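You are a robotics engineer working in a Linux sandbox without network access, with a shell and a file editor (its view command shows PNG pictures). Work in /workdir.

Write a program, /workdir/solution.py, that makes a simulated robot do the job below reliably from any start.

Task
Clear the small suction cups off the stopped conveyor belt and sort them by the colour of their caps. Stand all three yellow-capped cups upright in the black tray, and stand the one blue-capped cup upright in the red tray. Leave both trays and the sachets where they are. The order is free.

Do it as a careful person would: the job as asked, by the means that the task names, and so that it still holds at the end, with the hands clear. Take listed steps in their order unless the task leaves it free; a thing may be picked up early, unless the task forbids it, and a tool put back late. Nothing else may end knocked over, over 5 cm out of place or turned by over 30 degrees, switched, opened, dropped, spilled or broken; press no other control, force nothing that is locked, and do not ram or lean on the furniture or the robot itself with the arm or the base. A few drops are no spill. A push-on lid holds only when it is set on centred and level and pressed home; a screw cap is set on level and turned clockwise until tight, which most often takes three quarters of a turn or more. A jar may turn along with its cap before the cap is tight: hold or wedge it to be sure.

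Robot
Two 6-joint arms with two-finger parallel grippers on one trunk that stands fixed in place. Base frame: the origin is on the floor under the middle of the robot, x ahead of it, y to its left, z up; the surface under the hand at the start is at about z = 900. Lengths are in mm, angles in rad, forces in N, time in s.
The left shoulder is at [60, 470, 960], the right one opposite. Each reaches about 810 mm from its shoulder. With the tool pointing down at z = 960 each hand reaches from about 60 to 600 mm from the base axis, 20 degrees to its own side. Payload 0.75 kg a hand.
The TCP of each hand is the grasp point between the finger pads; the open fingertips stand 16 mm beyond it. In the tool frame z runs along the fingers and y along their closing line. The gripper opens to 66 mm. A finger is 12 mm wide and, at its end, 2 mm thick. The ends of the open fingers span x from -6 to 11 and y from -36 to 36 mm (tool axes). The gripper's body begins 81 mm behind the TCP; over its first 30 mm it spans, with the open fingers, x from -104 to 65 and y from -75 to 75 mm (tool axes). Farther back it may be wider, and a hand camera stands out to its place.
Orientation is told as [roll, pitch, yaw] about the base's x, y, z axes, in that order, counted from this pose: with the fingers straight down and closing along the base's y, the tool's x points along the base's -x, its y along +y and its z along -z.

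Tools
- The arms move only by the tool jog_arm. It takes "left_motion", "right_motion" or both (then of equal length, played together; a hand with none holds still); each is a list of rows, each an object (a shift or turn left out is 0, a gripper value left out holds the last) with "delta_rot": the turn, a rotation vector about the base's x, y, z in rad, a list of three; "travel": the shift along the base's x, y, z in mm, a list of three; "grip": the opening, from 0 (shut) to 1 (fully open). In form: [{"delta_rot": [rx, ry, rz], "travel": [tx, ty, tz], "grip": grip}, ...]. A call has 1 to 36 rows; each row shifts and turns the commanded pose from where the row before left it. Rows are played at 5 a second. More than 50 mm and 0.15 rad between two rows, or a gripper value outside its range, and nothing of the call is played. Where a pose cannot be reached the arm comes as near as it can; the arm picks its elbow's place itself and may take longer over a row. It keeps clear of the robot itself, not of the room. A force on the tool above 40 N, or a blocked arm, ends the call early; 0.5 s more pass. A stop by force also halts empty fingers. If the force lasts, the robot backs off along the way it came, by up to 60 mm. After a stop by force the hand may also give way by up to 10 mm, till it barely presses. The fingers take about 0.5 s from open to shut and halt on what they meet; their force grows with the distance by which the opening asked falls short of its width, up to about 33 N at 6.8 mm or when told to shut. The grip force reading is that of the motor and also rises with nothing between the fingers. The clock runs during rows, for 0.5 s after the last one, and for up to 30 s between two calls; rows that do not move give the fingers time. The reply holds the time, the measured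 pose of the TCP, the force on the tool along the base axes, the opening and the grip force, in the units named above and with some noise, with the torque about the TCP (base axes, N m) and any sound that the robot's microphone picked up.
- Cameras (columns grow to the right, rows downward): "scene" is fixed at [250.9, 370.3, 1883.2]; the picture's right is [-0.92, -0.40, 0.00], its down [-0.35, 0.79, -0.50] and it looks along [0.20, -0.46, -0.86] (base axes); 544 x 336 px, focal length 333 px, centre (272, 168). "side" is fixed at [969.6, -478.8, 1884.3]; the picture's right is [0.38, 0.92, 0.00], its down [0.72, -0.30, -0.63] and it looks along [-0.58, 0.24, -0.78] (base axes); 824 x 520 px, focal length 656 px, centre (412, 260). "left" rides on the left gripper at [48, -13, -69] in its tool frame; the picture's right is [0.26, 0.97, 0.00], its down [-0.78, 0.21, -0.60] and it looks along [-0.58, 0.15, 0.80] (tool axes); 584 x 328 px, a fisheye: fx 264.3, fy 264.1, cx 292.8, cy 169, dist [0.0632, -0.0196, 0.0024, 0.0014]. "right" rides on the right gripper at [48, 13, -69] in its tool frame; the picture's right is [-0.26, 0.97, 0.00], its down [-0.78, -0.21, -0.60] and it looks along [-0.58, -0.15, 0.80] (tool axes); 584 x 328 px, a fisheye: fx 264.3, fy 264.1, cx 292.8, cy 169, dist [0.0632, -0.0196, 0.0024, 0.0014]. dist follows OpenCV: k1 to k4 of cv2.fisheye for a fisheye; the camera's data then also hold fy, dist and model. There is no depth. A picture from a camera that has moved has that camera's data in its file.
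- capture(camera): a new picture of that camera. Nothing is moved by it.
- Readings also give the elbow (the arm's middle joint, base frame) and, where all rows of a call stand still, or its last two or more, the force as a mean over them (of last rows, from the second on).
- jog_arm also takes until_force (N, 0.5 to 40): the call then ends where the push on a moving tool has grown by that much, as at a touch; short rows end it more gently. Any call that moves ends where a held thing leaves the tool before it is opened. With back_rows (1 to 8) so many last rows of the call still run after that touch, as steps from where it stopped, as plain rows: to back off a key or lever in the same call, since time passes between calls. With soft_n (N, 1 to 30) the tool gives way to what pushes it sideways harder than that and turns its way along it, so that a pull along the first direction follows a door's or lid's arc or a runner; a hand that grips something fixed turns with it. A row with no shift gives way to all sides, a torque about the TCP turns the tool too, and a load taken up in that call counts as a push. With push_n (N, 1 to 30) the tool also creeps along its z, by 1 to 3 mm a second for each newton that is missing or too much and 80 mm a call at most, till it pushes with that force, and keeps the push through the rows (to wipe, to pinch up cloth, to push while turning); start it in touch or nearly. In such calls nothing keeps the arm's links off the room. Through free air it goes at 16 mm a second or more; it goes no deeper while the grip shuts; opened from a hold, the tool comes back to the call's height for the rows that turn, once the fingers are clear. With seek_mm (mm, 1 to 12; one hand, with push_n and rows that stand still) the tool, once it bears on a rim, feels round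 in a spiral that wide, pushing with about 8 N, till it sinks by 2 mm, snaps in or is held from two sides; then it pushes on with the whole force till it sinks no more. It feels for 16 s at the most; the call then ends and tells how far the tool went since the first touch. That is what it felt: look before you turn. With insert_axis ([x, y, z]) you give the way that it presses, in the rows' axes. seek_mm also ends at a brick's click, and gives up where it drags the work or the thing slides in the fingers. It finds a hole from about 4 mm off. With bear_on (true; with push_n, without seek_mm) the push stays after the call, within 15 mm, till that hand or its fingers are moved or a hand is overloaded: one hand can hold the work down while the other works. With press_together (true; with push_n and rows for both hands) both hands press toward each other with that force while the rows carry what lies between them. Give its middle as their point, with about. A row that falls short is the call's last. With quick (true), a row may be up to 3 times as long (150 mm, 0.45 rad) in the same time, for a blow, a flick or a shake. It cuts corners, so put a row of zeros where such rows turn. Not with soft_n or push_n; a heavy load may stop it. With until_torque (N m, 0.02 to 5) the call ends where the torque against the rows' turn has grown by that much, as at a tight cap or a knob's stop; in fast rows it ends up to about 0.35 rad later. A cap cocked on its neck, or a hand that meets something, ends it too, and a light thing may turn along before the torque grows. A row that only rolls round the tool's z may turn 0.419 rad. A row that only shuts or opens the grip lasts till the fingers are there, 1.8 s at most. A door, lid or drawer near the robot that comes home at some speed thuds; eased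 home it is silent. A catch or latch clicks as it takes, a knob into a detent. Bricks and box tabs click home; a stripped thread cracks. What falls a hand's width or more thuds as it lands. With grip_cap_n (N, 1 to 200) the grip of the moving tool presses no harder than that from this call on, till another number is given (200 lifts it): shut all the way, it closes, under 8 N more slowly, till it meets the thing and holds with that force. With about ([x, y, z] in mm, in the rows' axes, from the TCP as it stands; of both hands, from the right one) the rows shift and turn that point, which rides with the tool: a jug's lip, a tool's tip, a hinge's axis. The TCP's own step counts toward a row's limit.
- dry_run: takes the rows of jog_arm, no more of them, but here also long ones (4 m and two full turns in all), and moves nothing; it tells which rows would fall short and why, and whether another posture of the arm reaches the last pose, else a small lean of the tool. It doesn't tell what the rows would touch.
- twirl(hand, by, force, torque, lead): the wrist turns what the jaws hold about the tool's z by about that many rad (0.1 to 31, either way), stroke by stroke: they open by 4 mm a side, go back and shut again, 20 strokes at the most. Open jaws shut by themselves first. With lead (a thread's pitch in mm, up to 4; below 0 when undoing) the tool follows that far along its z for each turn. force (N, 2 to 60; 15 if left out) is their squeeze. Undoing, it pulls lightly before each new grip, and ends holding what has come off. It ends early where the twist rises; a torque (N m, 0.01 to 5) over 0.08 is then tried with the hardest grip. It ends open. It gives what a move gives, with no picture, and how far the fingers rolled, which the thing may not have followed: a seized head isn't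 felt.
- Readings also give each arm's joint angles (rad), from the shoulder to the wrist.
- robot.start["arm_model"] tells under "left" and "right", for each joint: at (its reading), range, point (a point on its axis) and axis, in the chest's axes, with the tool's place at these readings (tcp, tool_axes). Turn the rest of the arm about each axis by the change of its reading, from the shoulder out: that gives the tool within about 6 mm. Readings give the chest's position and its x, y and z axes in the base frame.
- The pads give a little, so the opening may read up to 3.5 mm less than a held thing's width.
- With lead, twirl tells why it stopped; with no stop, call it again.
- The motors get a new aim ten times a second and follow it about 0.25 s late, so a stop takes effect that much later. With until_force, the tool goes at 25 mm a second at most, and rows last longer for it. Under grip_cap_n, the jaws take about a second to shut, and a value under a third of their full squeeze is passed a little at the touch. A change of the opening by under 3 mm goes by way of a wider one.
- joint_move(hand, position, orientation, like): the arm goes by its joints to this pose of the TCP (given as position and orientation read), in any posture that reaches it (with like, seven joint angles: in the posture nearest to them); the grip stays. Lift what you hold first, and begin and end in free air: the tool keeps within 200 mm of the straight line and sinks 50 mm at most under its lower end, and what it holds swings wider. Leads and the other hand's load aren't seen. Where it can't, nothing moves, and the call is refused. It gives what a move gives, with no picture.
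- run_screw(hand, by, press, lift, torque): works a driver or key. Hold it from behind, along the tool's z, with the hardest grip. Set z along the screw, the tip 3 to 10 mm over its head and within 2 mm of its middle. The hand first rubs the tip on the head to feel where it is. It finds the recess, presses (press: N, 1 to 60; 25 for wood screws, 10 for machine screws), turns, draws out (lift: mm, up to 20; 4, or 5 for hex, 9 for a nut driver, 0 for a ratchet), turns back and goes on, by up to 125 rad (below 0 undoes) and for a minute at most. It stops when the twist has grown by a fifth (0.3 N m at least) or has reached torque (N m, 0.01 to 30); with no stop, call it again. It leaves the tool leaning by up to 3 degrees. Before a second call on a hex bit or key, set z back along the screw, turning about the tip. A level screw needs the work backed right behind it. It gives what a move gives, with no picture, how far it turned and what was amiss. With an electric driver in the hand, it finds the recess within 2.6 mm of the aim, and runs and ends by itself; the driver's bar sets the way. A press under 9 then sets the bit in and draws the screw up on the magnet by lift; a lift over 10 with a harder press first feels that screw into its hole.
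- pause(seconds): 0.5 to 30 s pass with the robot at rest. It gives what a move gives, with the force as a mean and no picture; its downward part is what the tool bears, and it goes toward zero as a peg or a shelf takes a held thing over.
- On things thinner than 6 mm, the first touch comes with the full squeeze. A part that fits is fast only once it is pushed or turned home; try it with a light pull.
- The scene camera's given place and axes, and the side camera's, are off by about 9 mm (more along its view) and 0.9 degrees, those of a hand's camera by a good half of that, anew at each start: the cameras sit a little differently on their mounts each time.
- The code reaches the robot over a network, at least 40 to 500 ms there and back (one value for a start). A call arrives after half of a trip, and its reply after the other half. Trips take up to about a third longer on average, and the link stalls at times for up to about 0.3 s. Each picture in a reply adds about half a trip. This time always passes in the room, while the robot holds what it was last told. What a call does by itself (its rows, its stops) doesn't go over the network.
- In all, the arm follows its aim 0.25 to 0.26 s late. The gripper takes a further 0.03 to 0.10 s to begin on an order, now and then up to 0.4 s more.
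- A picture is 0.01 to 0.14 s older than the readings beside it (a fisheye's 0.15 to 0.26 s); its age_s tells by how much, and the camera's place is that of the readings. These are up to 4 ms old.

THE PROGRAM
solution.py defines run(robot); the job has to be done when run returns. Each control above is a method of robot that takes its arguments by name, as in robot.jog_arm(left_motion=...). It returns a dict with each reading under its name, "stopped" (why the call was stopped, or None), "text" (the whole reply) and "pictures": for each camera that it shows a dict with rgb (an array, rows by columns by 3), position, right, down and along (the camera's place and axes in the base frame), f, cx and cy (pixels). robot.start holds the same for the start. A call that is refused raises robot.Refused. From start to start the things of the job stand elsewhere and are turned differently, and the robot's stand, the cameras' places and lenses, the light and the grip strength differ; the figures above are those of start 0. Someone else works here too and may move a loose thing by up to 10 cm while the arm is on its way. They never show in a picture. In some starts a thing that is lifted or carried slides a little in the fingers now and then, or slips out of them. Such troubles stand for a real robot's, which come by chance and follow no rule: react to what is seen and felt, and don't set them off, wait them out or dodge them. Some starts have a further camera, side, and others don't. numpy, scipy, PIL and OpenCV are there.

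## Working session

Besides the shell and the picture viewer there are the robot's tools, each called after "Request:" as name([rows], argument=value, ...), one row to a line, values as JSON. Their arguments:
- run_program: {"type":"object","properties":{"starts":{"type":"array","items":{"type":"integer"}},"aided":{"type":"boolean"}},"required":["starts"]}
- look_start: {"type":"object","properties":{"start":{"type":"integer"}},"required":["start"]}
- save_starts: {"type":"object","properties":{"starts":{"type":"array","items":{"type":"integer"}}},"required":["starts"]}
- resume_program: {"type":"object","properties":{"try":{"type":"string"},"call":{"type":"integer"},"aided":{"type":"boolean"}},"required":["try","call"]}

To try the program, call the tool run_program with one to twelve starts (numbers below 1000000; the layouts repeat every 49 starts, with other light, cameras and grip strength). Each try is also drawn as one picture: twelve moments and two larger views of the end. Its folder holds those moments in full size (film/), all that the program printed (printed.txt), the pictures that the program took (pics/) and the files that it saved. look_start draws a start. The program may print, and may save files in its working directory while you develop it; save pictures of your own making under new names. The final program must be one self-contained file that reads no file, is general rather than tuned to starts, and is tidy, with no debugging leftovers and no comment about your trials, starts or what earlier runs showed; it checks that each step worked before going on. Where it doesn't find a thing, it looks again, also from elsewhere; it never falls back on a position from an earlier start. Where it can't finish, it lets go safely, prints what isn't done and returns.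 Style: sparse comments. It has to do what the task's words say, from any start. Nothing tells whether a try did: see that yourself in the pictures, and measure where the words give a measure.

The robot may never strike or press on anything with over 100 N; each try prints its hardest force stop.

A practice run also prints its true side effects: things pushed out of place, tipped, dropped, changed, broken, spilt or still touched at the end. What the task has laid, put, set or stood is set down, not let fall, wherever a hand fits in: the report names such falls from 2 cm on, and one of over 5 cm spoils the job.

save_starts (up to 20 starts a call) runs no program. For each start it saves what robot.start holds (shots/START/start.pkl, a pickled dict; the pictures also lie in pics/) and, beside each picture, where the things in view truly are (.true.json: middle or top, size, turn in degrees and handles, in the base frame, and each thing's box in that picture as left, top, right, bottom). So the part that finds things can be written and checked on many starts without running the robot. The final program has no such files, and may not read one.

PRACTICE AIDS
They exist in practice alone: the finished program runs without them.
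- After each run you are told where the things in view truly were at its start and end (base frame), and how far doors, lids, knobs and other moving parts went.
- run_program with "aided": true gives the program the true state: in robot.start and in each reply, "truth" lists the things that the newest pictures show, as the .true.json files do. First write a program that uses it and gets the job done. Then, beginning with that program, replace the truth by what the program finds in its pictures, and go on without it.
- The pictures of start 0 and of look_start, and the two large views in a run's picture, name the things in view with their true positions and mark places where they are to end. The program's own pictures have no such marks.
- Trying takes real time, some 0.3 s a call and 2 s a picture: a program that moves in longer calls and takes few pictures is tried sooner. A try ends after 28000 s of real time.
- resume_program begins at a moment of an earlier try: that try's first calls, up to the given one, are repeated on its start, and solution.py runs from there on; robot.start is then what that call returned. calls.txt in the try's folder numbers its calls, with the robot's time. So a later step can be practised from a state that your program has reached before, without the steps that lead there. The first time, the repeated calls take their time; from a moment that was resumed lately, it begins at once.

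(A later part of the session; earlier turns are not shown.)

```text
follow scene black [-2.  0.] 0.7 0.7
follow side red [0. 0.] 0.55 0.55
follow scene red [0. 0.] 0.65 0.65
to [ 560.  -227.5] 16.879807126627444
held [ 2.1  0.4 -1.5] 0.67 [ 1.8  0.2 -1. ] 0.67 [ 0.1 -4.8]
    right 184.1 by [  4.5   3.6 -75.6] at [ 562.2 -229.8  962.9] w 26.8 None
    right 185.1 by [ -2.2   1.7 -17.7] at [ 560.1 -228.6  944.3] w 26.8 None
    right 185.9 by [-0. -0. -4.] at [ 560.1 -228.5  941.2] w 26.8 None
    right 186.7 by [-0. -0. -4.] at [ 559.9 -228.5  937.1] w 26.8 None
    right 187.6 by [-0. -0. -4.] at [ 560.2 -228.3  933.4] w 26.8 None
    right 188.4 by [-0. -0. -4.] at [ 560.6 -227.4  932.7] w 26.8 None
    right 189.2 by [-0. -0. -4.] at [ 561.  -227.   932.5] w 26.8 None
contact [1.  1.1 1.3] [3.1 4.1 3.7 0.7 0.2]
    right 190.0 by [0.  0.  8.2] at [ 560.7 -226.9  932.8] w 26.8 None
    right 191.2 by [0. 0. 0.] at [ 559.3 -227.6  930.6] w 41.8 None
    right 192.5 by [ 0.  0. 25.] at [ 558.2 -227.7  946.6] w 41.8 None
    right 193.9 by [  1.1 -18.7  36.5] at [ 560.5 -244.6  971. ] w 41.8 None
stood [ 560.2 -226.9  926.8] [-0.6 -1.   0.1] 0.87 [-2.3 -7.5]
    right 195.2 by [ 0.  0. 59.] at [ 560.8 -244.7 1048.5] w 41.8 None
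    right 197.4 by [-332.5  -83.5   61.5] at [ 234.1 -324.5 1114.2] w 66.0 None
side black [ 549.2 -175.6] 10.0 0.87
side red [495.2 310.4] 90.0 0.55
scene black [ 552.2 -173.1] 10.0 0.74
scene red [494.2 314.9] 92.0 0.65
survey 197.4 [('yellow', ([ 539.5, -116.7])), ('yellow', ([ 550.7, -168.8])), ('yellow', ([ 558.1, -224.2])), ('blue', ([495.6, 315.9]))] [('black', ([ 550.7, -174.3])), ('red', ([494.7, 312.7]))] [([14.7, -2. ]), ([-11.3,   5.3])]

start 5: the program ran to its end; ended at 234 s after 209 calls; force stops 0; side effects: none; picture: runs/010_start5/film.png
truly, at the start (base frame, mm): yellow-capped suction cup middle [575.0, -122.0, 921.0], turned 81.0 degrees; black parts tray top [555.0, -272.0, 904.0], turned 94.0 degrees; yellow-capped suction cup middle [537.0, -36.0, 921.0], turned 55.0 degrees; yellow-capped suction cup middle [672.0, 94.0, 921.0], turned -99.0 degrees; blue-capped suction cup middle [542.0, 92.0, 921.0], turned -113.0 degrees; red hold tray top [550.0, 210.0, 904.0], turned 90.0 degrees; black parts tray middle [555.0, -272.0, 914.0], turned 94.0 degrees; red hold tray middle [550.0, 210.0, 914.0], turned 90.0 degrees; weed killer sachet middle [470.0, 320.0, 903.0], turned -172.0 degrees
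truly, at the end (base frame, mm): yellow-capped suction cup middle [507.0, -274.0, 925.0], turned 10.0 degrees; black parts tray top [555.0, -272.0, 904.0], turned 94.0 degrees; yellow-capped suction cup middle [604.0, -267.0, 925.0], turned 33.0 degrees; yellow-capped suction cup middle [554.0, -244.0, 925.0], turned -152.0 degrees; blue-capped suction cup middle [553.0, 214.0, 925.0], turned -106.0 degrees; red hold tray top [550.0, 210.0, 904.0], turned 90.0 degrees; weed killer sachet middle [470.0, 320.0, 903.0], turned -172.0 degrees; black parts tray middle [555.0, -272.0, 914.0], turned 94.0 degrees; weed killer sachet middle [485.0, 520.0, 903.0], turned 166.0 degrees; red hold tray middle [550.0, 210.0, 914.0], turned 90.0 degrees
truly, parts that move: belt direction switch turns from 0 (shut) to 60 (open) degrees: 0 at the start, 0 to 0 on the way, 0 at the end; belt speed switch turns from 0 (shut) to 60 (open) degrees: 0 at the start, 0 to 0 on the way, 0 at the end; check scale tare button slides from 0 (shut) to 2 (open) mm: -0 at the start, -0 to -0 on the way, -0 at the end
 right 204.0 by [  2.9   2.4 -16.8] at [481.8 -51.4 933.6] w 50.0 None
close 0 [481.9 -52.5 925.2] 0.83 off [ 2.8 -0.9  1.3] axis [-3.4 -3.1]
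    right 205.9 by [0. 0. 0.] at [481.8 -51.4 932.4] w 26.9 None
    right 207.3 by [ 0.  0. 40.] at [481.4 -51.6 956.9] w 26.9 None
    right 208.5 by [ 0.   0.  59.4] at [ 483.1  -50.6 1023.2] w 26.9 None
held [ 2.3  0.2 -0.3] 0.7 [2.1 0.  0.1] 0.68 [-2.5 -2.8]
to [ 548.8 -241.1] 13.825596831874371
    right 211.4 by [  64.6 -191.    -6.9] at [ 547.7 -240.5 1004.8] w 26.9 None
follow side black [0. 4.] 0.72 0.72
follow scene black [0. 0.] 0.63 0.63
follow side red [-2. -2.] 0.72 0.72
follow scene red [0. 0.] 0.55 0.55
to [ 548.8 -241.1] 13.825596831874371
held [ 2.4  0.1 -0.2] 0.67 [ 2.2 -0.   0.1] 0.67 [-1.1 -0.8]
    right 215.6 by [  0.   -1.1 -40.4] at [ 545.  -242.   972.6] w 26.9 None
    right 216.8 by [  2.7   0.4 -22.2] at [ 548.  -241.8  964.4] w 26.9 None
    right 217.6 by [-0. -0. -4.] at [ 548.1 -241.9  961. ] w 26.9 None
    right 218.4 by [-0. -0. -4.] at [ 548.  -242.   956.8] w 26.9 None
    right 219.2 by [-0. -0. -4.] at [ 548.7 -241.7  951.6] w 26.9 None
    right 220.0 by [-0. -0. -4.] at [ 548.4 -241.8  948.1] w 26.9 None
    right 220.8 by [-0. -0. -4.] at [ 548.1 -242.   943.6] w 26.9 None
    right 221.6 by [-0. -0. -4.] at [ 548.7 -241.7  939.5] w 26.9 None
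    right 222.4 by [-0. -0. -4.] at [ 549.5 -241.1  936.1] w 26.9 None
    right 223.2 by [-0. -0. -4.] at [ 550.8 -240.6  936. ] w 26.9 None
    right 224.0 by [-0. -0. -4.] at [ 551.6 -240.4  935.7] w 26.9 None
contact [ 3.9  1.2 -0.7] [3.4 4.2 5.2 3.5 4.5 4.1 3.4 0.1 0.3]
    right 224.8 by [0.  0.  8.2] at [ 550.8 -240.6  936.3] w 26.9 None
    right 226.4 by [0. 0. 0.] at [ 550.8 -240.7  936.5] w 41.8 None
    right 227.6 by [ 0.  0. 25.] at [ 546.8 -242.7  943.1] w 41.8 None
    right 229.2 by [-17.7  -8.1  41.5] at [ 532.  -249.4  978.5] w 41.8 None
stood [ 551.7 -239.9  931.1] [-0.3  0.1  0.8] 0.88 [-6.5 -3.7]
    right 230.4 by [ 0.   0.  51.5] at [ 533.5 -249.  1029.9] w 41.8 None
    right 232.6 by [-305.1  -79.2   80.1] at [ 231.  -327.3 1134. ] w 66.0 None
side black [ 548.3 -263.4] 94.0 0.74
side red [544.3 216.6] 90.0 0.71
scene black [ 552.6 -266.6] 96.0 0.7
scene red [542.6 217.4] 90.0 0.56
survey 232.6 [('yellow', ([ 498.8, -270.7])), ('yellow', ([ 545.9, -240.1])), ('yellow', ([ 596.4, -263.7])), ('blue', ([547. , 219.8]))] [('black', ([ 550.4, -265. ])), ('red', ([543.4, 217. ]))] [([ 2.4, -2.3]), ([-11.5,  12.3])]

start 6: the program ran to its end; ended at 219 s after 143 calls; force stops 0; side effects: none; picture: runs/010_start6/film.png
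truly, at the start (base frame, mm): yellow-capped suction cup middle [540.0, -74.0, 921.0], turned -170.0 degrees; black parts tray top [500.0, -200.0, 904.0], turned 90.0 degrees; yellow-capped suction cup middle [483.0, -32.0, 921.0], turned -170.0 degrees; yellow-capped suction cup middle [592.0, 14.0, 921.0], turned -171.0 degrees; blue-capped suction cup middle [494.0, 74.0, 921.0], turned -168.0 degrees; red hold tray top [482.0, 213.0, 904.0], turned 98.0 degrees; black parts tray middle [500.0, -200.0, 914.0], turned 90.0 degrees; red hold tray middle [482.0, 213.0, 914.0], turned 98.0 degrees; weed killer sachet middle [420.0, 370.0, 903.0], turned -172.0 degrees
truly, at the end (base frame, mm): yellow-capped suction cup middle [450.0, -192.0, 925.0], turned 111.0 degrees; black parts tray top [500.0, -200.0, 904.0], turned 90.0 degrees; yellow-capped suction cup middle [552.0, -201.0, 925.0], turned 172.0 degrees; yellow-capped suction cup middle [505.0, -193.0, 925.0], turned 178.0 degrees; blue-capped suction cup middle [478.0, 214.0, 925.0], turned -171.0 degrees; red hold tray top [482.0, 213.0, 904.0], turned 98.0 degrees; weed killer sachet middle [420.0, 370.0, 903.0], turned -172.0 degrees; red hold tray middle [482.0, 213.0, 914.0], turned 98.0 degrees; black parts tray middle [500.0, -200.0, 914.0], turned 90.0 degrees; weed killer sachet middle [435.0, 570.0, 903.0], turned 166.0 degrees
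truly, parts that move: belt direction switch turns from 0 (shut) to 60 (open) degrees: 0 at the start, 0 to 0 on the way, 0 at the end; check scale tare button slides from 0 (shut) to 2 (open) mm: -0 at the start, -0 to -0 on the way, -0 at the end
    right 177.6 by [  1.4  15.5 -39.2] at [540.2 -85.2 942.4] w 49.8 None
close 15 [541.  -76.9 922.2] 0.83 off [-0.4  0.1 15.8] axis [-0.9 -8.9]
    right 179.7 by [  0.7   7.1 -14.1] at [539.6 -77.7 926.2] w 49.8 None
close 0 [541.3 -76.9 921.9] 0.83 off [-0.5 -1.7 -1.7] axis [-1.1 -5.2]
    right 182.1 by [0. 0. 0.] at [539.7 -77.5 925.5] w 26.8 None
    right 183.8 by [ 0.  0. 40.] at [539.5 -76.6 963.3] w 26.8 None
    right 185.4 by [-10.7  -7.   46.1] at [530.1 -82.5 984.4] w 26.6 None
    right 186.8 by [-8.9 -5.9 25. ] at [ 522.7  -86.8 1010.5] w 26.8 None
held [-0.3  0.  -3.1] 0.67 [-0.   0.  -3.5] 0.68 [5.  2.3]
to [ 447.6 -197.6] 18.222640261566724
    right 191.2 by [ -76.2 -111.    -1.1] at [ 445.7 -199.7 1027.2] w 26.8 None
follow side black [0. 0.] 0.69 0.69
follow scene black [2. 0.] 0.71 0.71
follow side red [ 0. -2.] 0.64 0.64
follow scene red [0. 0.] 0.68 0.68
to [ 447.6 -197.6] 18.222640261566724
held [ 0.2 -0.2 -3.2] 0.67 [ 1.8  0.6 -3.7] 0.52 [15.9 -3.1]
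    right 197.8 by [  0.8   1.9 -69.7] at [ 443.2 -199.1  972.9] w 26.8 None
    right 199.3 by [  3.3   1.3 -29.4] at [ 445.7 -196.6  943.3] w 26.8 None
    right 200.5 by [-0. -0. -4.] at [ 445.7 -196.6  939.5] w 26.8 None
    right 201.6 by [-0. -0. -4.] at [ 446.6 -196.   934.5] w 26.8 None
    right 202.8 by [-0. -0. -4.] at [ 446.2 -196.2  931. ] w 26.8 None
    right 204.0 by [-0. -0. -4.] at [ 445.5 -196.7  927.2] w 26.8 None
    right 205.2 by [-0. -0. -4.] at [ 446.3 -196.6  927. ] w 26.8 None
    right 206.3 by [-0. -0. -4.] at [ 447.8 -195.9  926.9] w 26.8 None
contact [ 1.3  1.9 -2.6] [3.8 5.  3.5 3.8 0.2 0.1]
    right 207.5 by [0.  0.  8.4] at [ 447.4 -196.1  926.8] w 26.8 None
    right 209.0 by [0. 0. 0.] at [ 446.5 -196.7  926.2] w 41.8 None
    right 210.6 by [ 0.  0. 25.] at [ 444.2 -198.6  932.7] w 41.8 None
    right 212.6 by [-20.6   0.1  42.5] at [ 427.4 -199.   976.6] w 41.8 None
stood [ 445.8 -195.1  923.3] [-3.1  1.1  2.5] 0.88 [-3.9  0.5]
    right 214.8 by [ 0.   0.  53.4] at [ 427.  -196.8 1029.2] w 41.8 None
    right 216.9 by [-198.5 -131.4   80.8] at [ 234.3 -325.1 1124. ] w 65.7 None
side black [ 502.5 -198.6] 90.0 0.7
side red [482.5 209.4] 98.0 0.64
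scene black [ 502.8 -196.7] 90.0 0.73
scene red [478.8 209.3] 98.0 0.68
survey 216.9 [('yellow', ([ 504.6, -194.1])), ('yellow', ([ 448.6, -193.3])), ('yellow', ([ 550.8, -202.9])), ('blue', ([479.5, 208.6]))] [('black', ([ 502.6, -197.6])), ('red', ([480.6, 209.4]))] [([-11.2,  -4.6]), ([14.5, -2.7])]

start 7: the program ran to its end; ended at 206 s after 176 calls; force stops 0; side effects: none; picture: runs/010_start7/film.png
truly, at the start (base frame, mm): yellow-capped suction cup middle [570.0, -24.0, 921.0], turned 2.0 degrees; black parts tray top [498.0, -228.0, 904.0], turned -10.0 degrees; yellow-capped suction cup middle [512.0, 15.0, 921.0], turned 174.0 degrees; yellow-capped suction cup middle [588.0, 88.0, 921.0], turned 3.0 degrees; blue-capped suction cup middle [481.0, 129.0, 921.0], turned -8.0 degrees; red hold tray top [572.0, 272.0, 904.0], turned 3.0 degrees; black parts tray middle [498.0, -228.0, 914.0], turned -10.0 degrees; weed killer sachet middle [420.0, 370.0, 903.0], turned -172.0 degrees; red hold tray middle [572.0, 272.0, 914.0], turned 3.0 degrees
truly, at the end (base frame, mm): yellow-capped suction cup middle [487.0, -245.0, 925.0], turned -11.0 degrees; black parts tray top [498.0, -228.0, 904.0], turned -10.0 degrees; yellow-capped suction cup middle [499.0, -177.0, 925.0], turned 158.0 degrees; yellow-capped suction cup middle [504.0, -290.0, 925.0], turned 21.0 degrees; blue-capped suction cup middle [571.0, 277.0, 925.0], turned 82.0 degrees; red hold tray top [572.0, 272.0, 904.0], turned 3.0 degrees; weed killer sachet middle [420.0, 370.0, 903.0], turned -172.0 degrees; black parts tray middle [498.0, -228.0, 914.0], turned -10.0 degrees; weed killer sachet middle [435.0, 570.0, 903.0], turned 166.0 degrees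; red hold tray middle [572.0, 272.0, 914.0], turned 3.0 degrees
truly, parts that move: belt direction switch turns from 0 (shut) to 60 (open) degrees: 0 at the start, 0 to 0 on the way, 0 at the end; check scale tare button slides from 0 (shut) to 2 (open) mm: -0 at the start, -0 to -0 on the way, -0 at the end; belt speed switch turns from 0 (shut) to 60 (open) degrees: 0 at the start, 0 to 0 on the way, 0 at the end; main switch turns from 0 (shut) to 90 (open) degrees: 90 at the start, 90 to 90 on the way, 90 at the end
 w 49.9 None
close 15 [453.2 -15.9 916.8] 0.83 off [-3.6  4.2 13.6] axis [-2.9  0.8]
    right 175.5 by [  2.8   9.6 -10.8] at [453.3 -19.  919.8] w 49.9 None
close 0 [453.2 -14.9 917.1] 0.85 off [-3.1  2.8 -2.2] axis [-2.7  0.1]
    right 176.8 by [-0.9  3.2  3.3] at [453.6 -14.1 924.2] w 49.9 None
close 0 [452.8 -15.5 917.4] 0.83 off [ 2.8 -0.3 -0.5] axis [-3.6  0.1]
    right 178.5 by [0. 0. 0.] at [454.6 -13.  924.8] w 26.8 None
    right 179.9 by [ 0.  0. 40.] at [452.8 -14.5 943.6] w 26.8 None
    right 181.4 by [ 0.   0.  65.1] at [ 454.8  -11.8 1016.3] w 26.8 None
held [ 3.   0.1 -1. ] 0.67 [ 3.1  0.2 -1.1] 0.65 [-0.4  1.4]
to [ 500.2 -286.5] 7.018608392182809
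    right 185.1 by [  45.2 -275.8   -7.6] at [ 499.5 -286.3 1013.5] w 26.8 None
follow side black [0. 2.] 0.69 0.69
follow scene black [8. 6.] 0.63 0.62
follow side red [0. 0.] 0.73 0.73
follow scene red [0. 0.] 0.67 0.67
to [ 500.2 -286.5] 7.018608392182809
held [ 3.   0.  -0.8] 0.72 [ 3.1  0.  -1. ] 0.68 [1.  1.5]
    right 189.8 by [  0.5  -1.3 -56.7] at [ 499.1 -287.2  974.2] w 26.8 None
    right 191.3 by [  0.9  -0.4 -31.4] at [ 500.4 -288.2  943.4] w 26.8 None
    right 192.1 by [-0. -0. -4.] at [ 501.  -288.4  939.3] w 26.8 None
    right 192.9 by [-0. -0. -4.] at [ 501.6 -288.2  934.6] w 26.8 None
    right 193.8 by [-0. -0. -4.] at [ 500.8 -288.9  931.2] w 26.8 None
    right 194.6 by [-0. -0. -4.] at [ 501.6 -288.5  929. ] w 26.8 None
    right 195.5 by [-0. -0. -4.] at [ 501.8 -288.1  928.2] w 26.8 None
    right 196.3 by [-0. -0. -4.] at [ 502.2 -287.8  927.9] w 26.8 None
contact [ 2.2 -0.2 -0.9] [4.1 4.7 3.4 2.2 0.8 0.3]
    right 197.2 by [0.  0.  9.3] at [ 501.7 -287.7  928.1] w 26.8 None
    right 198.4 by [0. 0. 0.] at [ 500.  -290.   925.6] w 41.9 None
    right 199.7 by [ 0.  0. 25.] at [ 497.9 -289.5  935.1] w 41.9 None
    right 201.3 by [  0.7 -21.9  41.4] at [ 500.1 -310.2  972.2] w 41.9 None
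stood [ 501.2 -291.2  921. ] [-0.7 -5.  -1.1] 0.88 [ 1.3 -7.6]
    right 202.6 by [ 0.   0.  57.8] at [ 502.7 -310.3 1030. ] w 41.9 None
    right 204.8 by [-274.3  -18.    80. ] at [ 230.7 -326.9 1127.7] w 65.8 None
side black [ 498.6 -224.1] 170.0 0.7
side red [566.6 267.9] 2.0 0.73
scene black [ 477.3 -231.2] 170.0 0.7
scene red [573.3 276.8] 2.0 0.67
survey 204.8 [('yellow', ([ 483.5, -245.6])), ('yellow', ([ 495.7, -177.2])), ('yellow', ([ 500.1, -290.1])), ('blue', ([572.3, 273.3]))] [('black', ([ 487.9, -227.6])), ('red', ([569.9, 272.4]))] [([-21.5, -14.9]), ([7.4, 5.6])]

start 8: the program ran to its end; ended at 225 s after 211 calls; force stops 0; side effects: none; picture: runs/010_start8/film.png
truly, at the start (base frame, mm): yellow-capped suction cup middle [610.0, -99.0, 921.0], turned -141.0 degrees; black parts tray top [587.0, -250.0, 904.0], turned -82.0 degrees; yellow-capped suction cup middle [545.0, -38.0, 921.0], turned -81.0 degrees; yellow-capped suction cup middle [647.0, -15.0, 921.0], turned 58.0 degrees; blue-capped suction cup middle [580.0, 40.0, 921.0], turned 43.0 degrees; red hold tray top [590.0, 162.0, 904.0], turned -94.0 degrees; black parts tray middle [587.0, -250.0, 914.0], turned -82.0 degrees; red hold tray middle [590.0, 162.0, 914.0], turned -94.0 degrees; weed killer sachet middle [470.0, 320.0, 903.0], turned -172.0 degrees
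truly, at the end (base frame, mm): yellow-capped suction cup middle [532.0, -255.0, 925.0], turned -136.0 degrees; black parts tray top [587.0, -250.0, 904.0], turned -81.0 degrees; yellow-capped suction cup middle [640.0, -244.0, 925.0], turned -101.0 degrees; yellow-capped suction cup middle [584.0, -250.0, 925.0], turned 30.0 degrees; blue-capped suction cup middle [588.0, 165.0, 925.0], turned 16.0 degrees; red hold tray top [590.0, 162.0, 904.0], turned -94.0 degrees; weed killer sachet middle [470.0, 320.0, 903.0], turned -172.0 degrees; weed killer sachet middle [485.0, 520.0, 903.0], turned 166.0 degrees; black parts tray middle [587.0, -250.0, 914.0], turned -81.0 degrees
truly, parts that move: check scale tare button slides from 0 (shut) to 2 (open) mm: -0 at the start, -0 to -0 on the way, -0 at the end; belt direction switch turns from 0 (shut) to 60 (open) degrees: 0 at the start, 0 to 0 on the way, 0 at the end; belt speed switch turns from 0 (shut) to 60 (open) degrees: 0 at the start, 0 to 0 on the way, 0 at the end
    right 196.8 by [  5.1   8.  -12.1] at [524.8 -46.9 922. ] w 49.9 None
close 0 [524.4 -43.9 916.5] 0.83 off [-0.3  2.4 -0.3] axis [-2.   3.1]
    right 198.6 by [0. 0. 0.] at [526.7 -45.  922.4] w 27.5 None
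    right 200.1 by [ 0.  0. 40.] at [525.6 -45.9 943.3] w 27.5 None
    right 201.5 by [ 0.   0.  63.2] at [ 527.7  -43.9 1008.4] w 27.5 None
held [ 1.2  0.1 -1.2] 0.67 [ 1.9  0.4 -2.3] 0.73 [2.  6.3]
to [ 586.8 -251. ] 15.430795096784514
    right 204.3 by [  57.4 -207.3   -1.9] at [ 586.4 -247.8 1005.7] w 27.5 None
follow side black [0. 0.] 0.62 0.62
follow scene black [2. 0.] 0.69 0.69
follow side red [0. 0.] 0.67 0.67
follow scene red [0. 0.] 0.73 0.73
to [ 586.8 -251. ] 15.430795096784514
held [ 1.3  0.2 -1.1] 0.67 [ 2.   0.4 -2.2] 0.77 [4.1 4.7]
    right 207.9 by [ -1.3  -3.4 -51.3] at [ 582.6 -252.5  966.4] w 27.5 None
    right 209.0 by [  2.5   1.3 -26. ] at [ 584.4 -251.7  951.9] w 27.3 None
    right 209.8 by [-0. -0. -4.] at [ 584.3 -252.   948.3] w 27.3 None
    right 210.6 by [-0. -0. -4.] at [ 584.  -252.1  944.3] w 27.3 None
    right 211.3 by [-0. -0. -4.] at [ 584.  -252.   940.3] w 27.3 None
    right 212.1 by [-0. -0. -4.] at [ 584.2 -252.   936.7] w 27.3 None
    right 212.8 by [-0. -0. -4.] at [ 583.7 -252.2  932.8] w 27.3 None
    right 213.6 by [-0. -0. -4.] at [ 584.2 -251.9  929.2] w 27.3 None
    right 214.4 by [-0. -0. -4.] at [ 585.1 -251.7  927.5] w 27.3 None
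    right 215.1 by [-0. -0. -4.] at [ 586.  -251.5  927. ] w 27.3 None
contact [ 0.9 -0.3  0.6] [3.6 4.  4.  3.6 3.9 3.6 1.7 0.5]
    right 215.9 by [0.  0.  7.1] at [ 585.6 -251.8  927.1] w 27.3 None
    right 217.0 by [0. 0. 0.] at [ 584.1 -252.5  926.1] w 42.3 None
    right 218.2 by [ 0.  0. 25.] at [ 582.  -253.8  932.1] w 42.3 None
    right 219.8 by [-24.2  -1.7  41.1] at [ 563.7 -255.1  971.8] w 42.3 None
stood [ 585.  -254.5  921.8] [-2.5 -3.   0.6] 0.85 [-7.6  4. ]
    right 220.9 by [ 0.   0.  58.2] at [ 563.5 -254.5 1024.8] w 42.3 None
    right 221.7 by [0.  0.  5.2] at [ 563.2 -254.5 1030.3] w 42.3 None
    right 223.8 by [-335.   -73.8   79.7] at [ 231.5 -325.5 1135.7] w 66.1 None
side black [ 583.5 -253.9] 98.0 0.71
side red [591.5 160.1] 86.0 0.67
scene black [ 590.1 -248.1] 98.0 0.72
scene red [588.1 157.9] 86.0 0.73
survey 223.8 [('yellow', ([ 530.7, -255.8])), ('yellow', ([ 582.3, -251.6])), ('yellow', ([ 637.7, -246.3])), ('blue', ([591.2, 162.1]))] [('black', ([ 586.8, -251. ])), ('red', ([589.8, 159. ]))] [([-14.1,  -4.3]), ([ -8.3, -21.7])]

start 9: the program ran to its end; ended at 177 s after 148 calls; force stops 3, the hardest at 40 N; side effects: cup was dropped, not set down; yellow-capped suction cup was let fall 10 cm into its place; picture: runs/010_start9/film.png
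truly, at the start (base frame, mm): yellow-capped suction cup middle [575.0, -120.0, 921.0], turned 39.0 degrees; black parts tray top [500.0, -250.0, 904.0], turned 90.0 degrees; yellow-capped suction cup middle [531.0, -47.0, 921.0], turned 90.0 degrees; yellow-capped suction cup middle [641.0, 5.0, 921.0], turned -82.0 degrees; blue-capped suction cup middle [472.0, 80.0, 921.0], turned -36.0 degrees; red hold tray top [500.0, 210.0, 904.0], turned 90.0 degrees; black parts tray middle [500.0, -250.0, 914.0], turned 90.0 degrees; red hold tray middle [500.0, 210.0, 914.0], turned 90.0 degrees; weed killer sachet middle [420.0, 320.0, 903.0], turned -172.0 degrees
truly, at the end (base frame, mm): yellow-capped suction cup middle [503.0, -249.0, 925.0], turned -14.0 degrees; black parts tray top [500.0, -250.0, 904.0], turned 90.0 degrees; yellow-capped suction cup middle [558.0, -249.0, 925.0], turned 71.0 degrees; yellow-capped suction cup middle [614.0, 14.0, 921.0], turned -84.0 degrees; blue-capped suction cup middle [501.0, 210.0, 925.0], turned -21.0 degrees; red hold tray top [500.0, 210.0, 904.0], turned 90.0 degrees; red hold tray middle [500.0, 210.0, 914.0], turned 90.0 degrees; black parts tray middle [500.0, -250.0, 914.0], turned 90.0 degrees; weed killer sachet middle [420.0, 320.0, 903.0], turned -172.0 degrees
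truly, parts that move: belt direction switch turns from 0 (shut) to 60 (open) degrees: 0 at the start, 0 to 0 on the way, 0 at the end; belt speed switch turns from 0 (shut) to 60 (open) degrees: 0 at the start, 0 to 0 on the way, 0 at the end; check scale tare button slides from 0 (shut) to 2 (open) mm: -0 at the start, -0 to -0 on the way, -0 at the end
16.5] 0.93 off [-0.7 -0.9 -0.5] axis [-0.1 -0.2]
    left 165.0 by [0. 0. 0.] at [621.6   7.8 920.7] w 26.7 None
    left 166.4 by [ 0.  0. 40.] at [622.    7.1 943.1] w 26.7 None
    left 167.8 by [-6.   5.  62.6] at [618.5   9.6 989.8] w 26.7 None
    left 168.8 by [-6.3  5.2 15.9] at [ 614.    13.1 1012.6] w 26.7 None
held [-1.2  0.1 -0.3] 0.57 [-0.1 -0.2 -1.6] 0.62 [ 4.6 -1. ]
to [453.9 -91.1] 16.56663666968015
    left 170.3 by [-162.1 -101.2   -6.9] at [ 609.7   13.1 1020.7] w 26.7 stopped in row 2 (left hand): the force on the tool passed its limit at 40 N (the readings are from after the stop); the commanded pose is now the measured one
the left arm was stopped: stopped in row 2 (left hand): the force on the tool passed its limit at 40 N (the readings are from after the stop); the commanded pose is now the measured one
    left 172.9 by [0. 0. 0.] at [ 611.1   14.2 1017.6] w 49.9 None
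    left 173.8 by [-2.8  2.3 12.4] at [ 609.9   16.1 1022.6] w 49.9 None
    left 174.7 by [-3.1  2.5  7.4] at [ 608.7   17.2 1022.5] w 49.9 None
    left 175.5 by [-2.8  2.3  7.5] at [ 607.1   18.7 1020.4] w 49.9 None
    left 176.4 by [-3.3  2.8  9.6] at [ 603.8   21.4 1031. ] w 49.9 None
    left 177.3 by [-375.6  307.    79. ] at [ 597.5   26.9 1035.9] w 65.8 stopped in row 2 (left hand): the force on the tool passed its limit at 40 N (the readings are from after the stop); the commanded pose is now the measured one
Traceback (most recent call last):
  File "solution.py", line 930, in run
    _run(_Rec(robot, HIDE_SIDE))
    ~~~~^^^^^^^^^^^^^^^^^^^^^^^^
  File "solution.py", line 891, in run
    Job(robot).run()
    ~~~~~~~~~~~~~~^^
  File "solution.py", line 858, in run
    self.survey()
    ~~~~~~~~~~~^^
  File "solution.py", line 708, in survey
    arm.park()
    ~~~~~~~~^^
  File "solution.py", line 491, in park
    self.move(place, tool_axes(heading, 0.0), step=45, width=FULL_WIDTH)
    ~~~~~~~~~^^^^^^^^^^^^^^^^^^^^^^^^^^^^^^^^^^^^^^^^^^^^^^^^^^^^^^^^^^^
  File "solution.py", line 475, in move
    self.shift(self.within_reach(position, axes) - now, rotation, **options)
    ~~~~~~~~~~^^^^^^^^^^^^^^^^^^^^^^^^^^^^^^^^^^^^^^^^^^^^^^^^^^^^^^^^^^^^^^
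  File "solution.py", line 468, in shift
    raise Interrupted(f"the {self.hand} arm was stopped: {stopped}")
<run_path>.Interrupted: the left arm was stopped: stopped in row 2 (left hand): the force on the tool passed its limit at 40 N (the readings are from after the stop); the commanded pose is now the measured one

start 11: the program ran to its end; ended at 210 s after 182 calls; force stops 0; side effects: none; picture: runs/010_start11/film.png
truly, at the start (base frame, mm): yellow-capped suction cup middle [608.0, -17.0, 921.0], turned 115.0 degrees; black parts tray top [491.0, -209.0, 904.0], turned 5.0 degrees; yellow-capped suction cup middle [467.0, 8.0, 921.0], turned 9.0 degrees; yellow-capped suction cup middle [643.0, 114.0, 921.0], turned 82.0 degrees; blue-capped suction cup middle [528.0, 53.0, 921.0], turned 160.0 degrees; red hold tray top [575.0, 255.0, 904.0], turned -173.0 degrees; black parts tray middle [491.0, -209.0, 914.0], turned 5.0 degrees; weed killer sachet middle [420.0, 370.0, 903.0], turned -172.0 degrees; red hold tray middle [575.0, 255.0, 914.0], turned -173.0 degrees
truly, at the end (base frame, mm): yellow-capped suction cup middle [495.0, -266.0, 925.0], turned 40.0 degrees; black parts tray top [491.0, -209.0, 904.0], turned 5.0 degrees; yellow-capped suction cup middle [477.0, -160.0, 925.0], turned 12.0 degrees; yellow-capped suction cup middle [480.0, -210.0, 925.0], turned 135.0 degrees; blue-capped suction cup middle [565.0, 260.0, 925.0], turned -166.0 degrees; red hold tray top [575.0, 255.0, 904.0], turned -173.0 degrees; weed killer sachet middle [420.0, 370.0, 903.0], turned -172.0 degrees; black parts tray middle [491.0, -209.0, 914.0], turned 5.0 degrees; weed killer sachet middle [435.0, 570.0, 903.0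], turned 166.0 degrees; red hold tray middle [575.0, 255.0, 914.0], turned -173.0 degrees
truly, parts that move: check scale tare button slides from 0 (shut) to 2 (open) mm: -0 at the start, -0 to -0 on the way, -0 at the end; belt direction switch turns from 0 (shut) to 60 (open) degrees: 0 at the start, 0 to 0 on the way, 0 at the end
ne
close 15 [447.2 -12.2 924. ] 0.88 off [ 2.  -2.1 16. ] axis [-5.1 -6.3]
    right 179.6 by [  4.1   1.5 -15.7] at [445.6 -12.3 930.3] w 50.0 None
close 0 [446.9 -12.8 923.4] 0.83 off [ 0.5 -1.3  0.6] axis [-3.2 -4.5]
    right 181.6 by [0. 0. 0.] at [445.9 -12.6 928.3] w 27.0 None
    right 183.0 by [ 0.  0. 40.] at [446.3 -12.7 960. ] w 27.0 None
    right 184.2 by [ 0.   0.  52.2] at [ 447.6  -12.5 1017.4] w 27.0 None
held [ 0.1  0.5 -1.8] 0.58 [-0.   0.3 -1.4] 0.6 [-1.9 -2.7]
to [ 480.7 -208.5] 16.64689747319298
    right 187.0 by [  33.1 -196.6   -5.2] at [ 482.  -207.  1000.5] w 27.0 None
follow side black [-2.  0.] 0.72 0.72
follow scene black [14. -6.] 0.67 0.65
follow side red [0. 0.] 0.71 0.71
follow scene red [0. 0.] 0.66 0.66
to [ 480.7 -208.5] 16.64689747319298
held [-0.1  0.3 -1.1] 0.63 [ 1.4  0.9 -1.2] 0.43 [15.6 18.1]
    right 192.0 by [ -1.3  -2.1 -40.2] at [ 478.6 -210.2  966. ] w 27.0 None
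    right 193.0 by [  2.1   1.1 -19.7] at [ 479.6 -209.6  954.9] w 27.0 None
    right 193.8 by [-0. -0. -4.] at [ 479.7 -210.4  951.6] w 27.0 None
    right 194.7 by [-0. -0. -4.] at [ 480.7 -210.2  951. ] w 27.0 None
    right 195.5 by [-0. -0. -4.] at [ 480.5 -210.3  947.2] w 27.0 None
    right 196.3 by [-0. -0. -4.] at [ 480.6 -210.2  943.1] w 27.0 None
    right 197.1 by [-0. -0. -4.] at [ 480.5 -210.3  938.8] w 27.0 None
    right 197.9 by [-0. -0. -4.] at [ 480.5 -210.2  934.2] w 27.0 None
    right 198.7 by [-0. -0. -4.] at [ 481.2 -209.7  932.7] w 27.0 None
    right 199.5 by [-0. -0. -4.] at [ 481.6 -209.1  931.3] w 27.0 None
contact [ 0.9  0.  -1. ] [3.3 0.6 3.8 4.1 4.3 4.6 1.5 1.4]
    right 200.3 by [0.  0.  8.4] at [ 481.1 -209.3  931.6] w 27.0 None
    right 202.4 by [0. 0. 0.] at [ 480.8 -209.5  931.6] w 42.1 None
    right 203.6 by [ 0.  0. 25.] at [ 478.7 -211.1  942.9] w 42.1 None
    right 205.0 by [  3.  -18.   38.9] at [ 482.4 -226.9  976.9] w 42.1 None
stood [ 481.  -207.6  928.1] [-0.1  0.9  2.6] 0.9 [-0.3 -5.7]
    right 206.5 by [ 0.   0.  53.1] at [ 484.7 -226.2 1029.3] w 42.1 None
    right 208.8 by [-256.2 -102.1   80.7] at [ 231.5 -324.7 1132.4] w 65.9 None
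side black [ 482.1 -210.3] 6.0 0.76
side red [570.1 261.7] 6.0 0.71
scene black [ 479.3 -206.7] 4.0 0.85
scene red [563.3 259.3] 4.0 0.67
survey 208.8 [('yellow', ([ 491.5, -263.5])), ('yellow', ([ 476.4, -205.8])), ('yellow', ([ 472.7, -156.4])), ('blue', ([562.9, 264. ]))] [('black', ([ 480.7, -208.5])), ('red', ([566.7, 260.5]))] [([ 6.2, 18. ]), ([ 1.1, -1. ])]

start 22: the program ran to its end; ended at 229 s after 191 calls; force stops 1, the hardest at 40 N; side effects: none; picture: runs/010_start22/film.png
truly, at the start (base frame, mm): yellow-capped suction cup middle [579.0, -84.0, 921.0], turned 60.0 degrees; black parts tray top [570.0, -266.0, 904.0], turned -10.0 degrees; yellow-capped suction cup middle [525.0, 5.0, 921.0], turned 102.0 degrees; yellow-capped suction cup middle [636.0, 63.0, 921.0], turned -103.0 degrees; blue-capped suction cup middle [526.0, 68.0, 921.0], turned -83.0 degrees; red hold tray top [606.0, 218.0, 904.0], turned 4.0 degrees; weed killer sachet middle [420.0, 320.0, 903.0], turned -172.0 degrees; conveyor belt middle [505.0, -906.0, 871.0], slid to 0.0 (shut 0.0, open 4.0); red hold tray middle [606.0, 218.0, 914.0], turned 4.0 degrees
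truly, at the end (base frame, mm): yellow-capped suction cup middle [570.0, -265.0, 925.0], turned 30.0 degrees; black parts tray top [570.0, -266.0, 904.0], turned -10.0 degrees; yellow-capped suction cup middle [574.0, -214.0, 925.0], turned 83.0 degrees; yellow-capped suction cup middle [558.0, -315.0, 925.0], turned -68.0 degrees; blue-capped suction cup middle [605.0, 220.0, 925.0], turned 8.0 degrees; red hold tray top [606.0, 218.0, 904.0], turned 4.0 degrees; weed killer sachet middle [420.0, 320.0, 903.0], turned -172.0 degrees; weed killer sachet middle [435.0, 520.0, 903.0], turned 166.0 degrees; black parts tray middle [570.0, -266.0, 914.0], turned -10.0 degrees; red hold tray middle [606.0, 218.0, 914.0], turned 4.0 degrees
truly, parts that move: conveyor belt slides from 0 (shut) to 4 (open) mm: 0 at the start, 0 to 0 on the way, 0 at the end; belt direction switch turns from 0 (shut) to 60 (open) degrees: 0 at the start, 0 to 0 on the way, 0 at the end; check scale tare button slides from 0 (shut) to 2 (open) mm: -0 at the start, -0 to -0 on the way, -0 at the end; belt speed switch turns from 0 (shut) to 60 (open) degrees: 0 at the start, 0 to 0 on the way, 0 at the end; emergency stop slides from 0 (shut) to 8 (open) mm: 0 at the start, 0 to 0 on the way, 0 at the end; main switch turns from 0 (shut) to 90 (open) degrees: 90 at the start, 90 to 90 on the way, 90 at the end; count reset button slides from 0 (shut) to 4 (open) mm: -0 at the start, -0 to -0 on the way, -0 at the end
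 49.9 None
close 55 [515.5 -17.5 923.4] 0.9 off [ 0.9 -0.7 54.5] axis [-8.1 -5.8]
    right 198.0 by [ 11.8  10.6 -36.2] at [508.5 -23.3 942.5] w 49.9 None
close 15 [514.5 -18.3 922.9] 0.85 off [-0.4 -0.6 15. ] axis [-6.4 -4.9]
    right 199.3 by [  5.2   4.2 -13.5] at [513.3 -18.8 928.1] w 49.9 None
close 0 [514.6 -18.3 922.4] 0.83 off [-0.2 -0.6 -0.3] axis [-3.9 -2.5]
    right 200.8 by [0. 0. 0.] at [514.2 -18.2 928.8] w 26.6 None
    right 202.2 by [ 0.  0. 40.] at [515.2 -17.2 969.7] w 26.6 None
    right 203.5 by [-5.9 -5.9 43. ] at [ 509.7  -22.  1008.9] w 26.6 None
held [ 0.8  0.5 -1.2] 0.65 [ 1.   0.6 -1.4] 0.72 [ 4.4 -0.7]
to [ 557.4 -317. ] 17.01771914943182
    right 207.2 by [  47.5 -296.1    3.8] at [ 557.6 -317.4 1012.4] w 26.6 None
follow side black [2. 4.] 0.8 0.8
follow scene black [2. 8.] 0.64 0.64
follow side red [0. 0.] 0.81 0.81
follow scene red [0. 0.] 0.71 0.71
to [ 557.4 -317. ] 17.01771914943182
held [ 0.8  0.5 -1.2] 0.67 [ 0.8  0.3 -1. ] 0.72 [ 3.6 -1. ]
    right 211.7 by [ -0.4  -0.7 -51.6] at [ 557.8 -318.7  972.1] w 26.6 None
    right 212.9 by [ -0.6   0.6 -25.3] at [ 557.  -318.6  946.6] w 26.6 None
    right 213.8 by [-0. -0. -4.] at [ 557.5 -318.5  942.3] w 26.6 None
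    right 214.6 by [-0. -0. -4.] at [ 557.9 -318.8  938.7] w 26.6 None
    right 215.4 by [-0. -0. -4.] at [ 556.8 -318.8  934.3] w 26.6 None
    right 216.3 by [-0. -0. -4.] at [ 557.2 -318.7  931.9] w 26.6 None
    right 217.1 by [-0. -0. -4.] at [ 557.6 -318.1  931.6] w 26.6 None
    right 218.0 by [-0. -0. -4.] at [ 558.1 -317.6  931. ] w 26.6 None
contact [ 0.9  0.5 -1.8] [4.3 3.6 4.4 2.4 0.3 0.6]
    right 218.8 by [0.  0.  8.7] at [ 557.8 -317.6  931.5] w 26.6 None
    right 220.9 by [0. 0. 0.] at [ 557.8 -317.5  931.6] w 41.8 None
    right 222.1 by [ 0.  0. 25.] at [ 556.2 -318.9  945.4] w 41.8 None
    right 223.6 by [ -3.7 -22.1  34.4] at [ 552.3 -339.3  964. ] w 41.8 None
stood [ 558.7 -316.4  926. ] [ 0.6 -0.1  0.5] 0.82 [-2.8 -6.4]
    right 225.0 by [ 0.  0. 66.] at [ 556.3 -339.2 1032.4] w 41.8 None
    right 227.3 by [-328.1   10.8   77.6] at [ 232.2 -327.7 1131.7] w 65.8 None
side black [ 565.8 -260.2] 172.0 0.81
side red [599.8 219.8] 4.0 0.81
scene black [ 566.1 -266.8] 170.0 0.68
scene red [604.1 219.2] 4.0 0.71
survey 227.3 [('yellow', ([ 571. , -212.1])), ('yellow', ([ 566.6, -262.7])), ('yellow', ([ 553.9, -312.6])), ('blue', ([604.5, 221.3]))] [('black', ([ 565.9, -263.5])), ('red', ([601.9, 219.5]))] [([-8.8, 12. ]), ([14.7,  5. ])]

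start 29: the program ran to its end; ended at 230 s after 185 calls; force stops 1, the hardest at 40 N; side effects: none; picture: runs/010_start29/film.png
truly, at the start (base frame, mm): yellow-capped suction cup middle [534.0, -110.0, 921.0], turned 80.0 degrees; black parts tray top [508.0, -267.0, 904.0], turned 178.0 degrees; yellow-capped suction cup middle [474.0, -2.0, 921.0], turned 138.0 degrees; yellow-capped suction cup middle [659.0, 45.0, 921.0], turned 6.0 degrees; blue-capped suction cup middle [510.0, 60.0, 921.0], turned 10.0 degrees; red hold tray top [588.0, 172.0, 905.0], turned 94.0 degrees; black parts tray middle [508.0, -267.0, 914.0], turned 178.0 degrees; weed killer sachet middle [420.0, 320.0, 903.0], turned -172.0 degrees; red hold tray middle [588.0, 172.0, 915.0], turned 94.0 degrees
truly, at the end (base frame, mm): yellow-capped suction cup middle [508.0, -259.0, 925.0], turned 50.0 degrees; black parts tray top [508.0, -267.0, 904.0], turned 178.0 degrees; yellow-capped suction cup middle [511.0, -207.0, 925.0], turned 115.0 degrees; yellow-capped suction cup middle [503.0, -310.0, 925.0], turned 16.0 degrees; blue-capped suction cup middle [585.0, 165.0, 926.0], turned 37.0 degrees; red hold tray top [588.0, 172.0, 905.0], turned 94.0 degrees; weed killer sachet middle [420.0, 320.0, 903.0], turned -172.0 degrees; black parts tray middle [508.0, -267.0, 914.0], turned 178.0 degrees; weed killer sachet middle [435.0, 520.0, 903.0], turned 166.0 degrees
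truly, parts that move: belt direction switch turns from 0 (shut) to 60 (open) degrees: 0 at the start, 0 to 0 on the way, 0 at the end; check scale tare button slides from 0 (shut) to 2 (open) mm: -0 at the start, -0 to -0 on the way, -0 at the end; belt speed switch turns from 0 (shut) to 60 (open) degrees: 0 at the start, 0 to 0 on the way, 0 at the end
 None
close 55 [472.7 -50.3 926.2] 0.88 off [ 9.2 -2.6 55.6] axis [-9.5 -7.9]
    right 197.3 by [  8.5   5.1 -40.5] at [466.2 -55.6 946.7] w 49.9 None
close 15 [472.1 -51.9 925.8] 0.83 off [ 1.6 -1.6 15.8] axis [-9.5 -8.2]
    right 198.7 by [  5.    2.8 -14.9] at [469.2 -53.5 929.6] w 49.9 None
close 0 [472.  -52.7 924.8] 0.78 off [-1.7 -1.4 -0.6] axis [-5.3 -5.3]
    right 200.8 by [0. 0. 0.] at [469.8 -53.7 928.6] w 27.2 None
    right 202.2 by [ 0.  0. 40.] at [469.5 -54.5 948.3] w 27.2 None
    right 203.7 by [ 0.   0.  64.2] at [ 472.2  -52.5 1008.7] w 27.2 None
held [-2.3 -0.2 -2.1] 0.68 [-0.5  0.6 -2.8] 0.53 [18.1  4.4]
to [ 504.4 -313.1] 16.97298895014695
    right 207.2 by [  32.  -261.7    3.8] at [ 506.6 -312.6 1026.5] w 27.2 None
follow side black [ 0. -2.] 0.67 0.66
follow scene black [2. 0.] 0.69 0.69
follow side red [0. 0.] 0.68 0.68
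follow scene red [0. 0.] 0.6 0.6
to [ 504.4 -313.1] 16.97298895014695
held [-2.4 -0.3 -1.9] 0.62 [-1.7 -0.4 -0.4] 0.55 [12.4  9.4]
    right 212.1 by [ -2.4  -1.6 -65.9] at [ 502.5 -315.6  975.2] w 27.2 None
    right 213.3 by [  1.7   1.4 -28.6] at [ 503.8 -315.5  947.7] w 27.2 None
    right 214.2 by [-0. -0. -4.] at [ 504.1 -315.4  943.8] w 27.2 None
    right 215.1 by [-0. -0. -4.] at [ 503.6 -315.5  938.6] w 27.2 None
    right 215.9 by [-0. -0. -4.] at [ 503.8 -315.3  934.8] w 27.2 None
    right 216.8 by [-0. -0. -4.] at [ 503.3 -315.4  931.5] w 27.2 None
    right 217.7 by [-0. -0. -4.] at [ 504.3 -314.7  931.1] w 27.2 None
    right 218.5 by [-0. -0. -4.] at [ 504.5 -314.   930.3] w 27.2 None
contact [ 0.3  0.2 -2.3] [3.9 5.2 3.8 3.3 0.4 0.8]
    right 219.4 by [0.  0.  7.7] at [ 504.  -314.1  930.7] w 27.2 None
    right 221.5 by [0. 0. 0.] at [ 503.9 -314.3  930.9] w 42.2 None
    right 222.8 by [ 0.  0. 25.] at [ 499.4 -315.2  937.1] w 42.2 None
    right 224.5 by [  0.2 -22.3  42. ] at [ 500.7 -336.1  975.6] w 42.2 None
stood [ 506.  -309.5  928.6] [1.7 3.2 3.9] 0.85 [ -3.5 -12. ]
    right 225.8 by [ 0.   0.  54.4] at [ 506.7 -335.5 1029.1] w 42.2 None
    right 228.1 by [-278.5    7.4   80.9] at [ 232.7 -325.1 1125.6] w 65.9 None
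side black [ 504.5 -253.3] 176.0 0.69
side red [584.5 168.7] 94.0 0.68
scene black [ 508.2 -264.9] -2.0 0.75
scene red [580.2 163.1] 94.0 0.6
survey 228.1 [('yellow', ([ 506.5, -205.5])), ('yellow', ([ 503.9, -258.9])), ('yellow', ([ 498.5, -309.9])), ('blue', ([580.7, 164.2]))] [('black', ([ 506.3, -259.1])), ('red', ([582.3, 165.9]))] [([ 0.7, -0.8]), ([-6. , -3.4])]

start 34: the program ran to its end; ended at 186 s after 166 calls; force stops 0; side effects: none; picture: runs/010_start34/film.png
truly, at the start (base frame, mm): yellow-capped suction cup middle [654.0, -61.0, 921.0], turned 176.0 degrees; black parts tray top [601.0, -226.0, 904.0], turned 169.0 degrees; yellow-capped suction cup middle [515.0, -25.0, 921.0], turned -149.0 degrees; yellow-capped suction cup middle [685.0, 84.0, 921.0], turned 79.0 degrees; blue-capped suction cup middle [527.0, 122.0, 921.0], turned -108.0 degrees; red hold tray top [550.0, 260.0, 904.0], turned 90.0 degrees; black parts tray middle [601.0, -226.0, 914.0], turned 169.0 degrees; red hold tray middle [550.0, 260.0, 914.0], turned 90.0 degrees; weed killer sachet middle [470.0, 370.0, 903.0], turned -172.0 degrees
truly, at the end (base frame, mm): yellow-capped suction cup middle [620.0, -282.0, 925.0], turned -141.0 degrees; black parts tray top [601.0, -226.0, 904.0], turned 169.0 degrees; yellow-capped suction cup middle [608.0, -177.0, 925.0], turned -151.0 degrees; yellow-capped suction cup middle [597.0, -247.0, 925.0], turned 30.0 degrees; blue-capped suction cup middle [548.0, 257.0, 925.0], turned -97.0 degrees; red hold tray top [550.0, 260.0, 904.0], turned 90.0 degrees; weed killer sachet middle [470.0, 370.0, 903.0], turned -172.0 degrees; red hold tray middle [550.0, 260.0, 914.0], turned 90.0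 degrees; weed killer sachet middle [485.0, 570.0, 903.0], turned 166.0 degrees
truly, parts that move: belt direction switch turns from 0 (shut) to 60 (open) degrees: 0 at the start, 0 to 0 on the way, 0 at the end; check scale tare button slides from 0 (shut) to 2 (open) mm: -0 at the start, -0 to -0 on the way, -0 at the end; belt speed switch turns from 0 (shut) to 60 (open) degrees: 0 at the start, 0 to 0 on the way, 0 at the end; main switch turns from 0 (shut) to 90 (open) degrees: 90 at the start, 90 to 90 on the way, 90 at the end; emergency stop slides from 0 (shut) to 8 (open) mm: 0 at the start, 0 to 0 on the way, 0 at the end
51.6] w 49.8 None
close 55 [653.2 -59.7 910. ] 0.85 off [-4.2  4.9 55.3] axis [-1.6  4.8]
    right 158.5 by [ 23.3  21.6 -25.6] at [642.8 -67.2 926.7] w 49.8 None
close 15 [654.6 -58.4 911.7] 0.75 off [-1.2  0.7 15. ] axis [-3.6  4.6]
    right 159.7 by [ 9.2  7.  -9.7] at [652.2 -59.1 920.9] w 49.8 None
close 0 [655.4 -58.2 912. ] 0.77 off [ 2.6 -1.   2.4] axis [-2.8  4.6]
    right 161.1 by [0. 0. 0.] at [652.8 -58.9 920. ] w 27.5 None
    right 162.4 by [ 0.  0. 40.] at [651.7 -59.4 940.8] w 27.2 None
    right 163.8 by [-12.9  -9.   63.9] at [641.8 -65.8 988.5] w 27.2 None
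    right 164.6 by [-6.4 -4.4 16.2] at [ 637.   -68.8 1011.7] w 27.2 None
held [ 2.4 -0.1  0.3] 0.65 [ 2.7  0.1 -0.1] 0.7 [0.4 4.6]
to [ 614.9 -278.1] 2.699766921179796
    right 167.4 by [ -22.7 -212.4   -7. ] at [ 611.6 -284.9 1031.3] w 27.2 None
follow side black [ 0. -2.] 0.72 0.72
follow scene black [0. 2.] 0.69 0.69
follow side red [0. 0.] 0.6 0.6
follow scene red [0. 0.] 0.65 0.65
to [ 614.9 -278.1] 2.699766921179796
held [2.7 0.1 0.4] 0.57 [3.6 0.3 0.9] 0.55 [-4.8  9.1]
    right 171.9 by [  2.7   3.7 -79.3] at [ 614.  -282.4  957.6] w 27.0 None
    right 172.8 by [  0.3   1.2 -19.6] at [ 614.  -280.6  938.1] w 27.0 None
    right 173.6 by [-0. -0. -4.] at [ 614.  -280.6  933.8] w 27.0 None
    right 174.3 by [-0. -0. -4.] at [ 613.8 -280.8  929.4] w 27.0 None
    right 175.1 by [-0. -0. -4.] at [ 613.8 -280.7  926.1] w 27.0 None
    right 175.9 by [-0. -0. -4.] at [ 614.4 -280.1  925.4] w 27.0 None
    right 176.6 by [-0. -0. -4.] at [ 614.9 -279.5  925.3] w 27.0 None
contact [0.6 1.7 1.3] [4.3 4.4 3.3 0.7 0.1]
    right 177.4 by [0.  0.  7.9] at [ 615.  -279.3  925.2] w 26.9 None
    right 178.4 by [0. 0. 0.] at [ 613.1 -280.7  921.9] w 41.9 None
    right 179.5 by [ 0.  0. 25.] at [ 612.8 -280.4  931.3] w 41.9 None
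    right 181.1 by [ -5.2 -37.2  31.2] at [ 607.4 -315.4  956.3] w 41.9 None
stood [ 613.8 -277.6  914.6] [-1.8 -1.7 -5.5] 0.92 [ 0.2 20.9]
    right 182.4 by [ 0.   0.  73.7] at [ 612.4 -315.2 1030.1] w 41.9 None
    right 185.0 by [-384.2  -13.    79.9] at [ 227.8 -326.8 1136.4] w 65.9 None
side black [ 600.8 -223.2] 170.0 0.73
side red [546.8 258.8] 90.0 0.61
scene black [ 600.4 -218.2] 168.0 0.7
scene red [554.4 261.8] 90.0 0.66
survey 185.0 [('yellow', ([ 596.2, -242.2])), ('yellow', ([ 607.8, -173.3])), ('yellow', ([ 619.4, -277.3])), ('blue', ([551.4, 261.2]))] [('black', ([ 600.6, -220.7])), ('red', ([550.6, 260.3]))] [([10.3,  4.4]), ([ -3.1, -19.8])]
```

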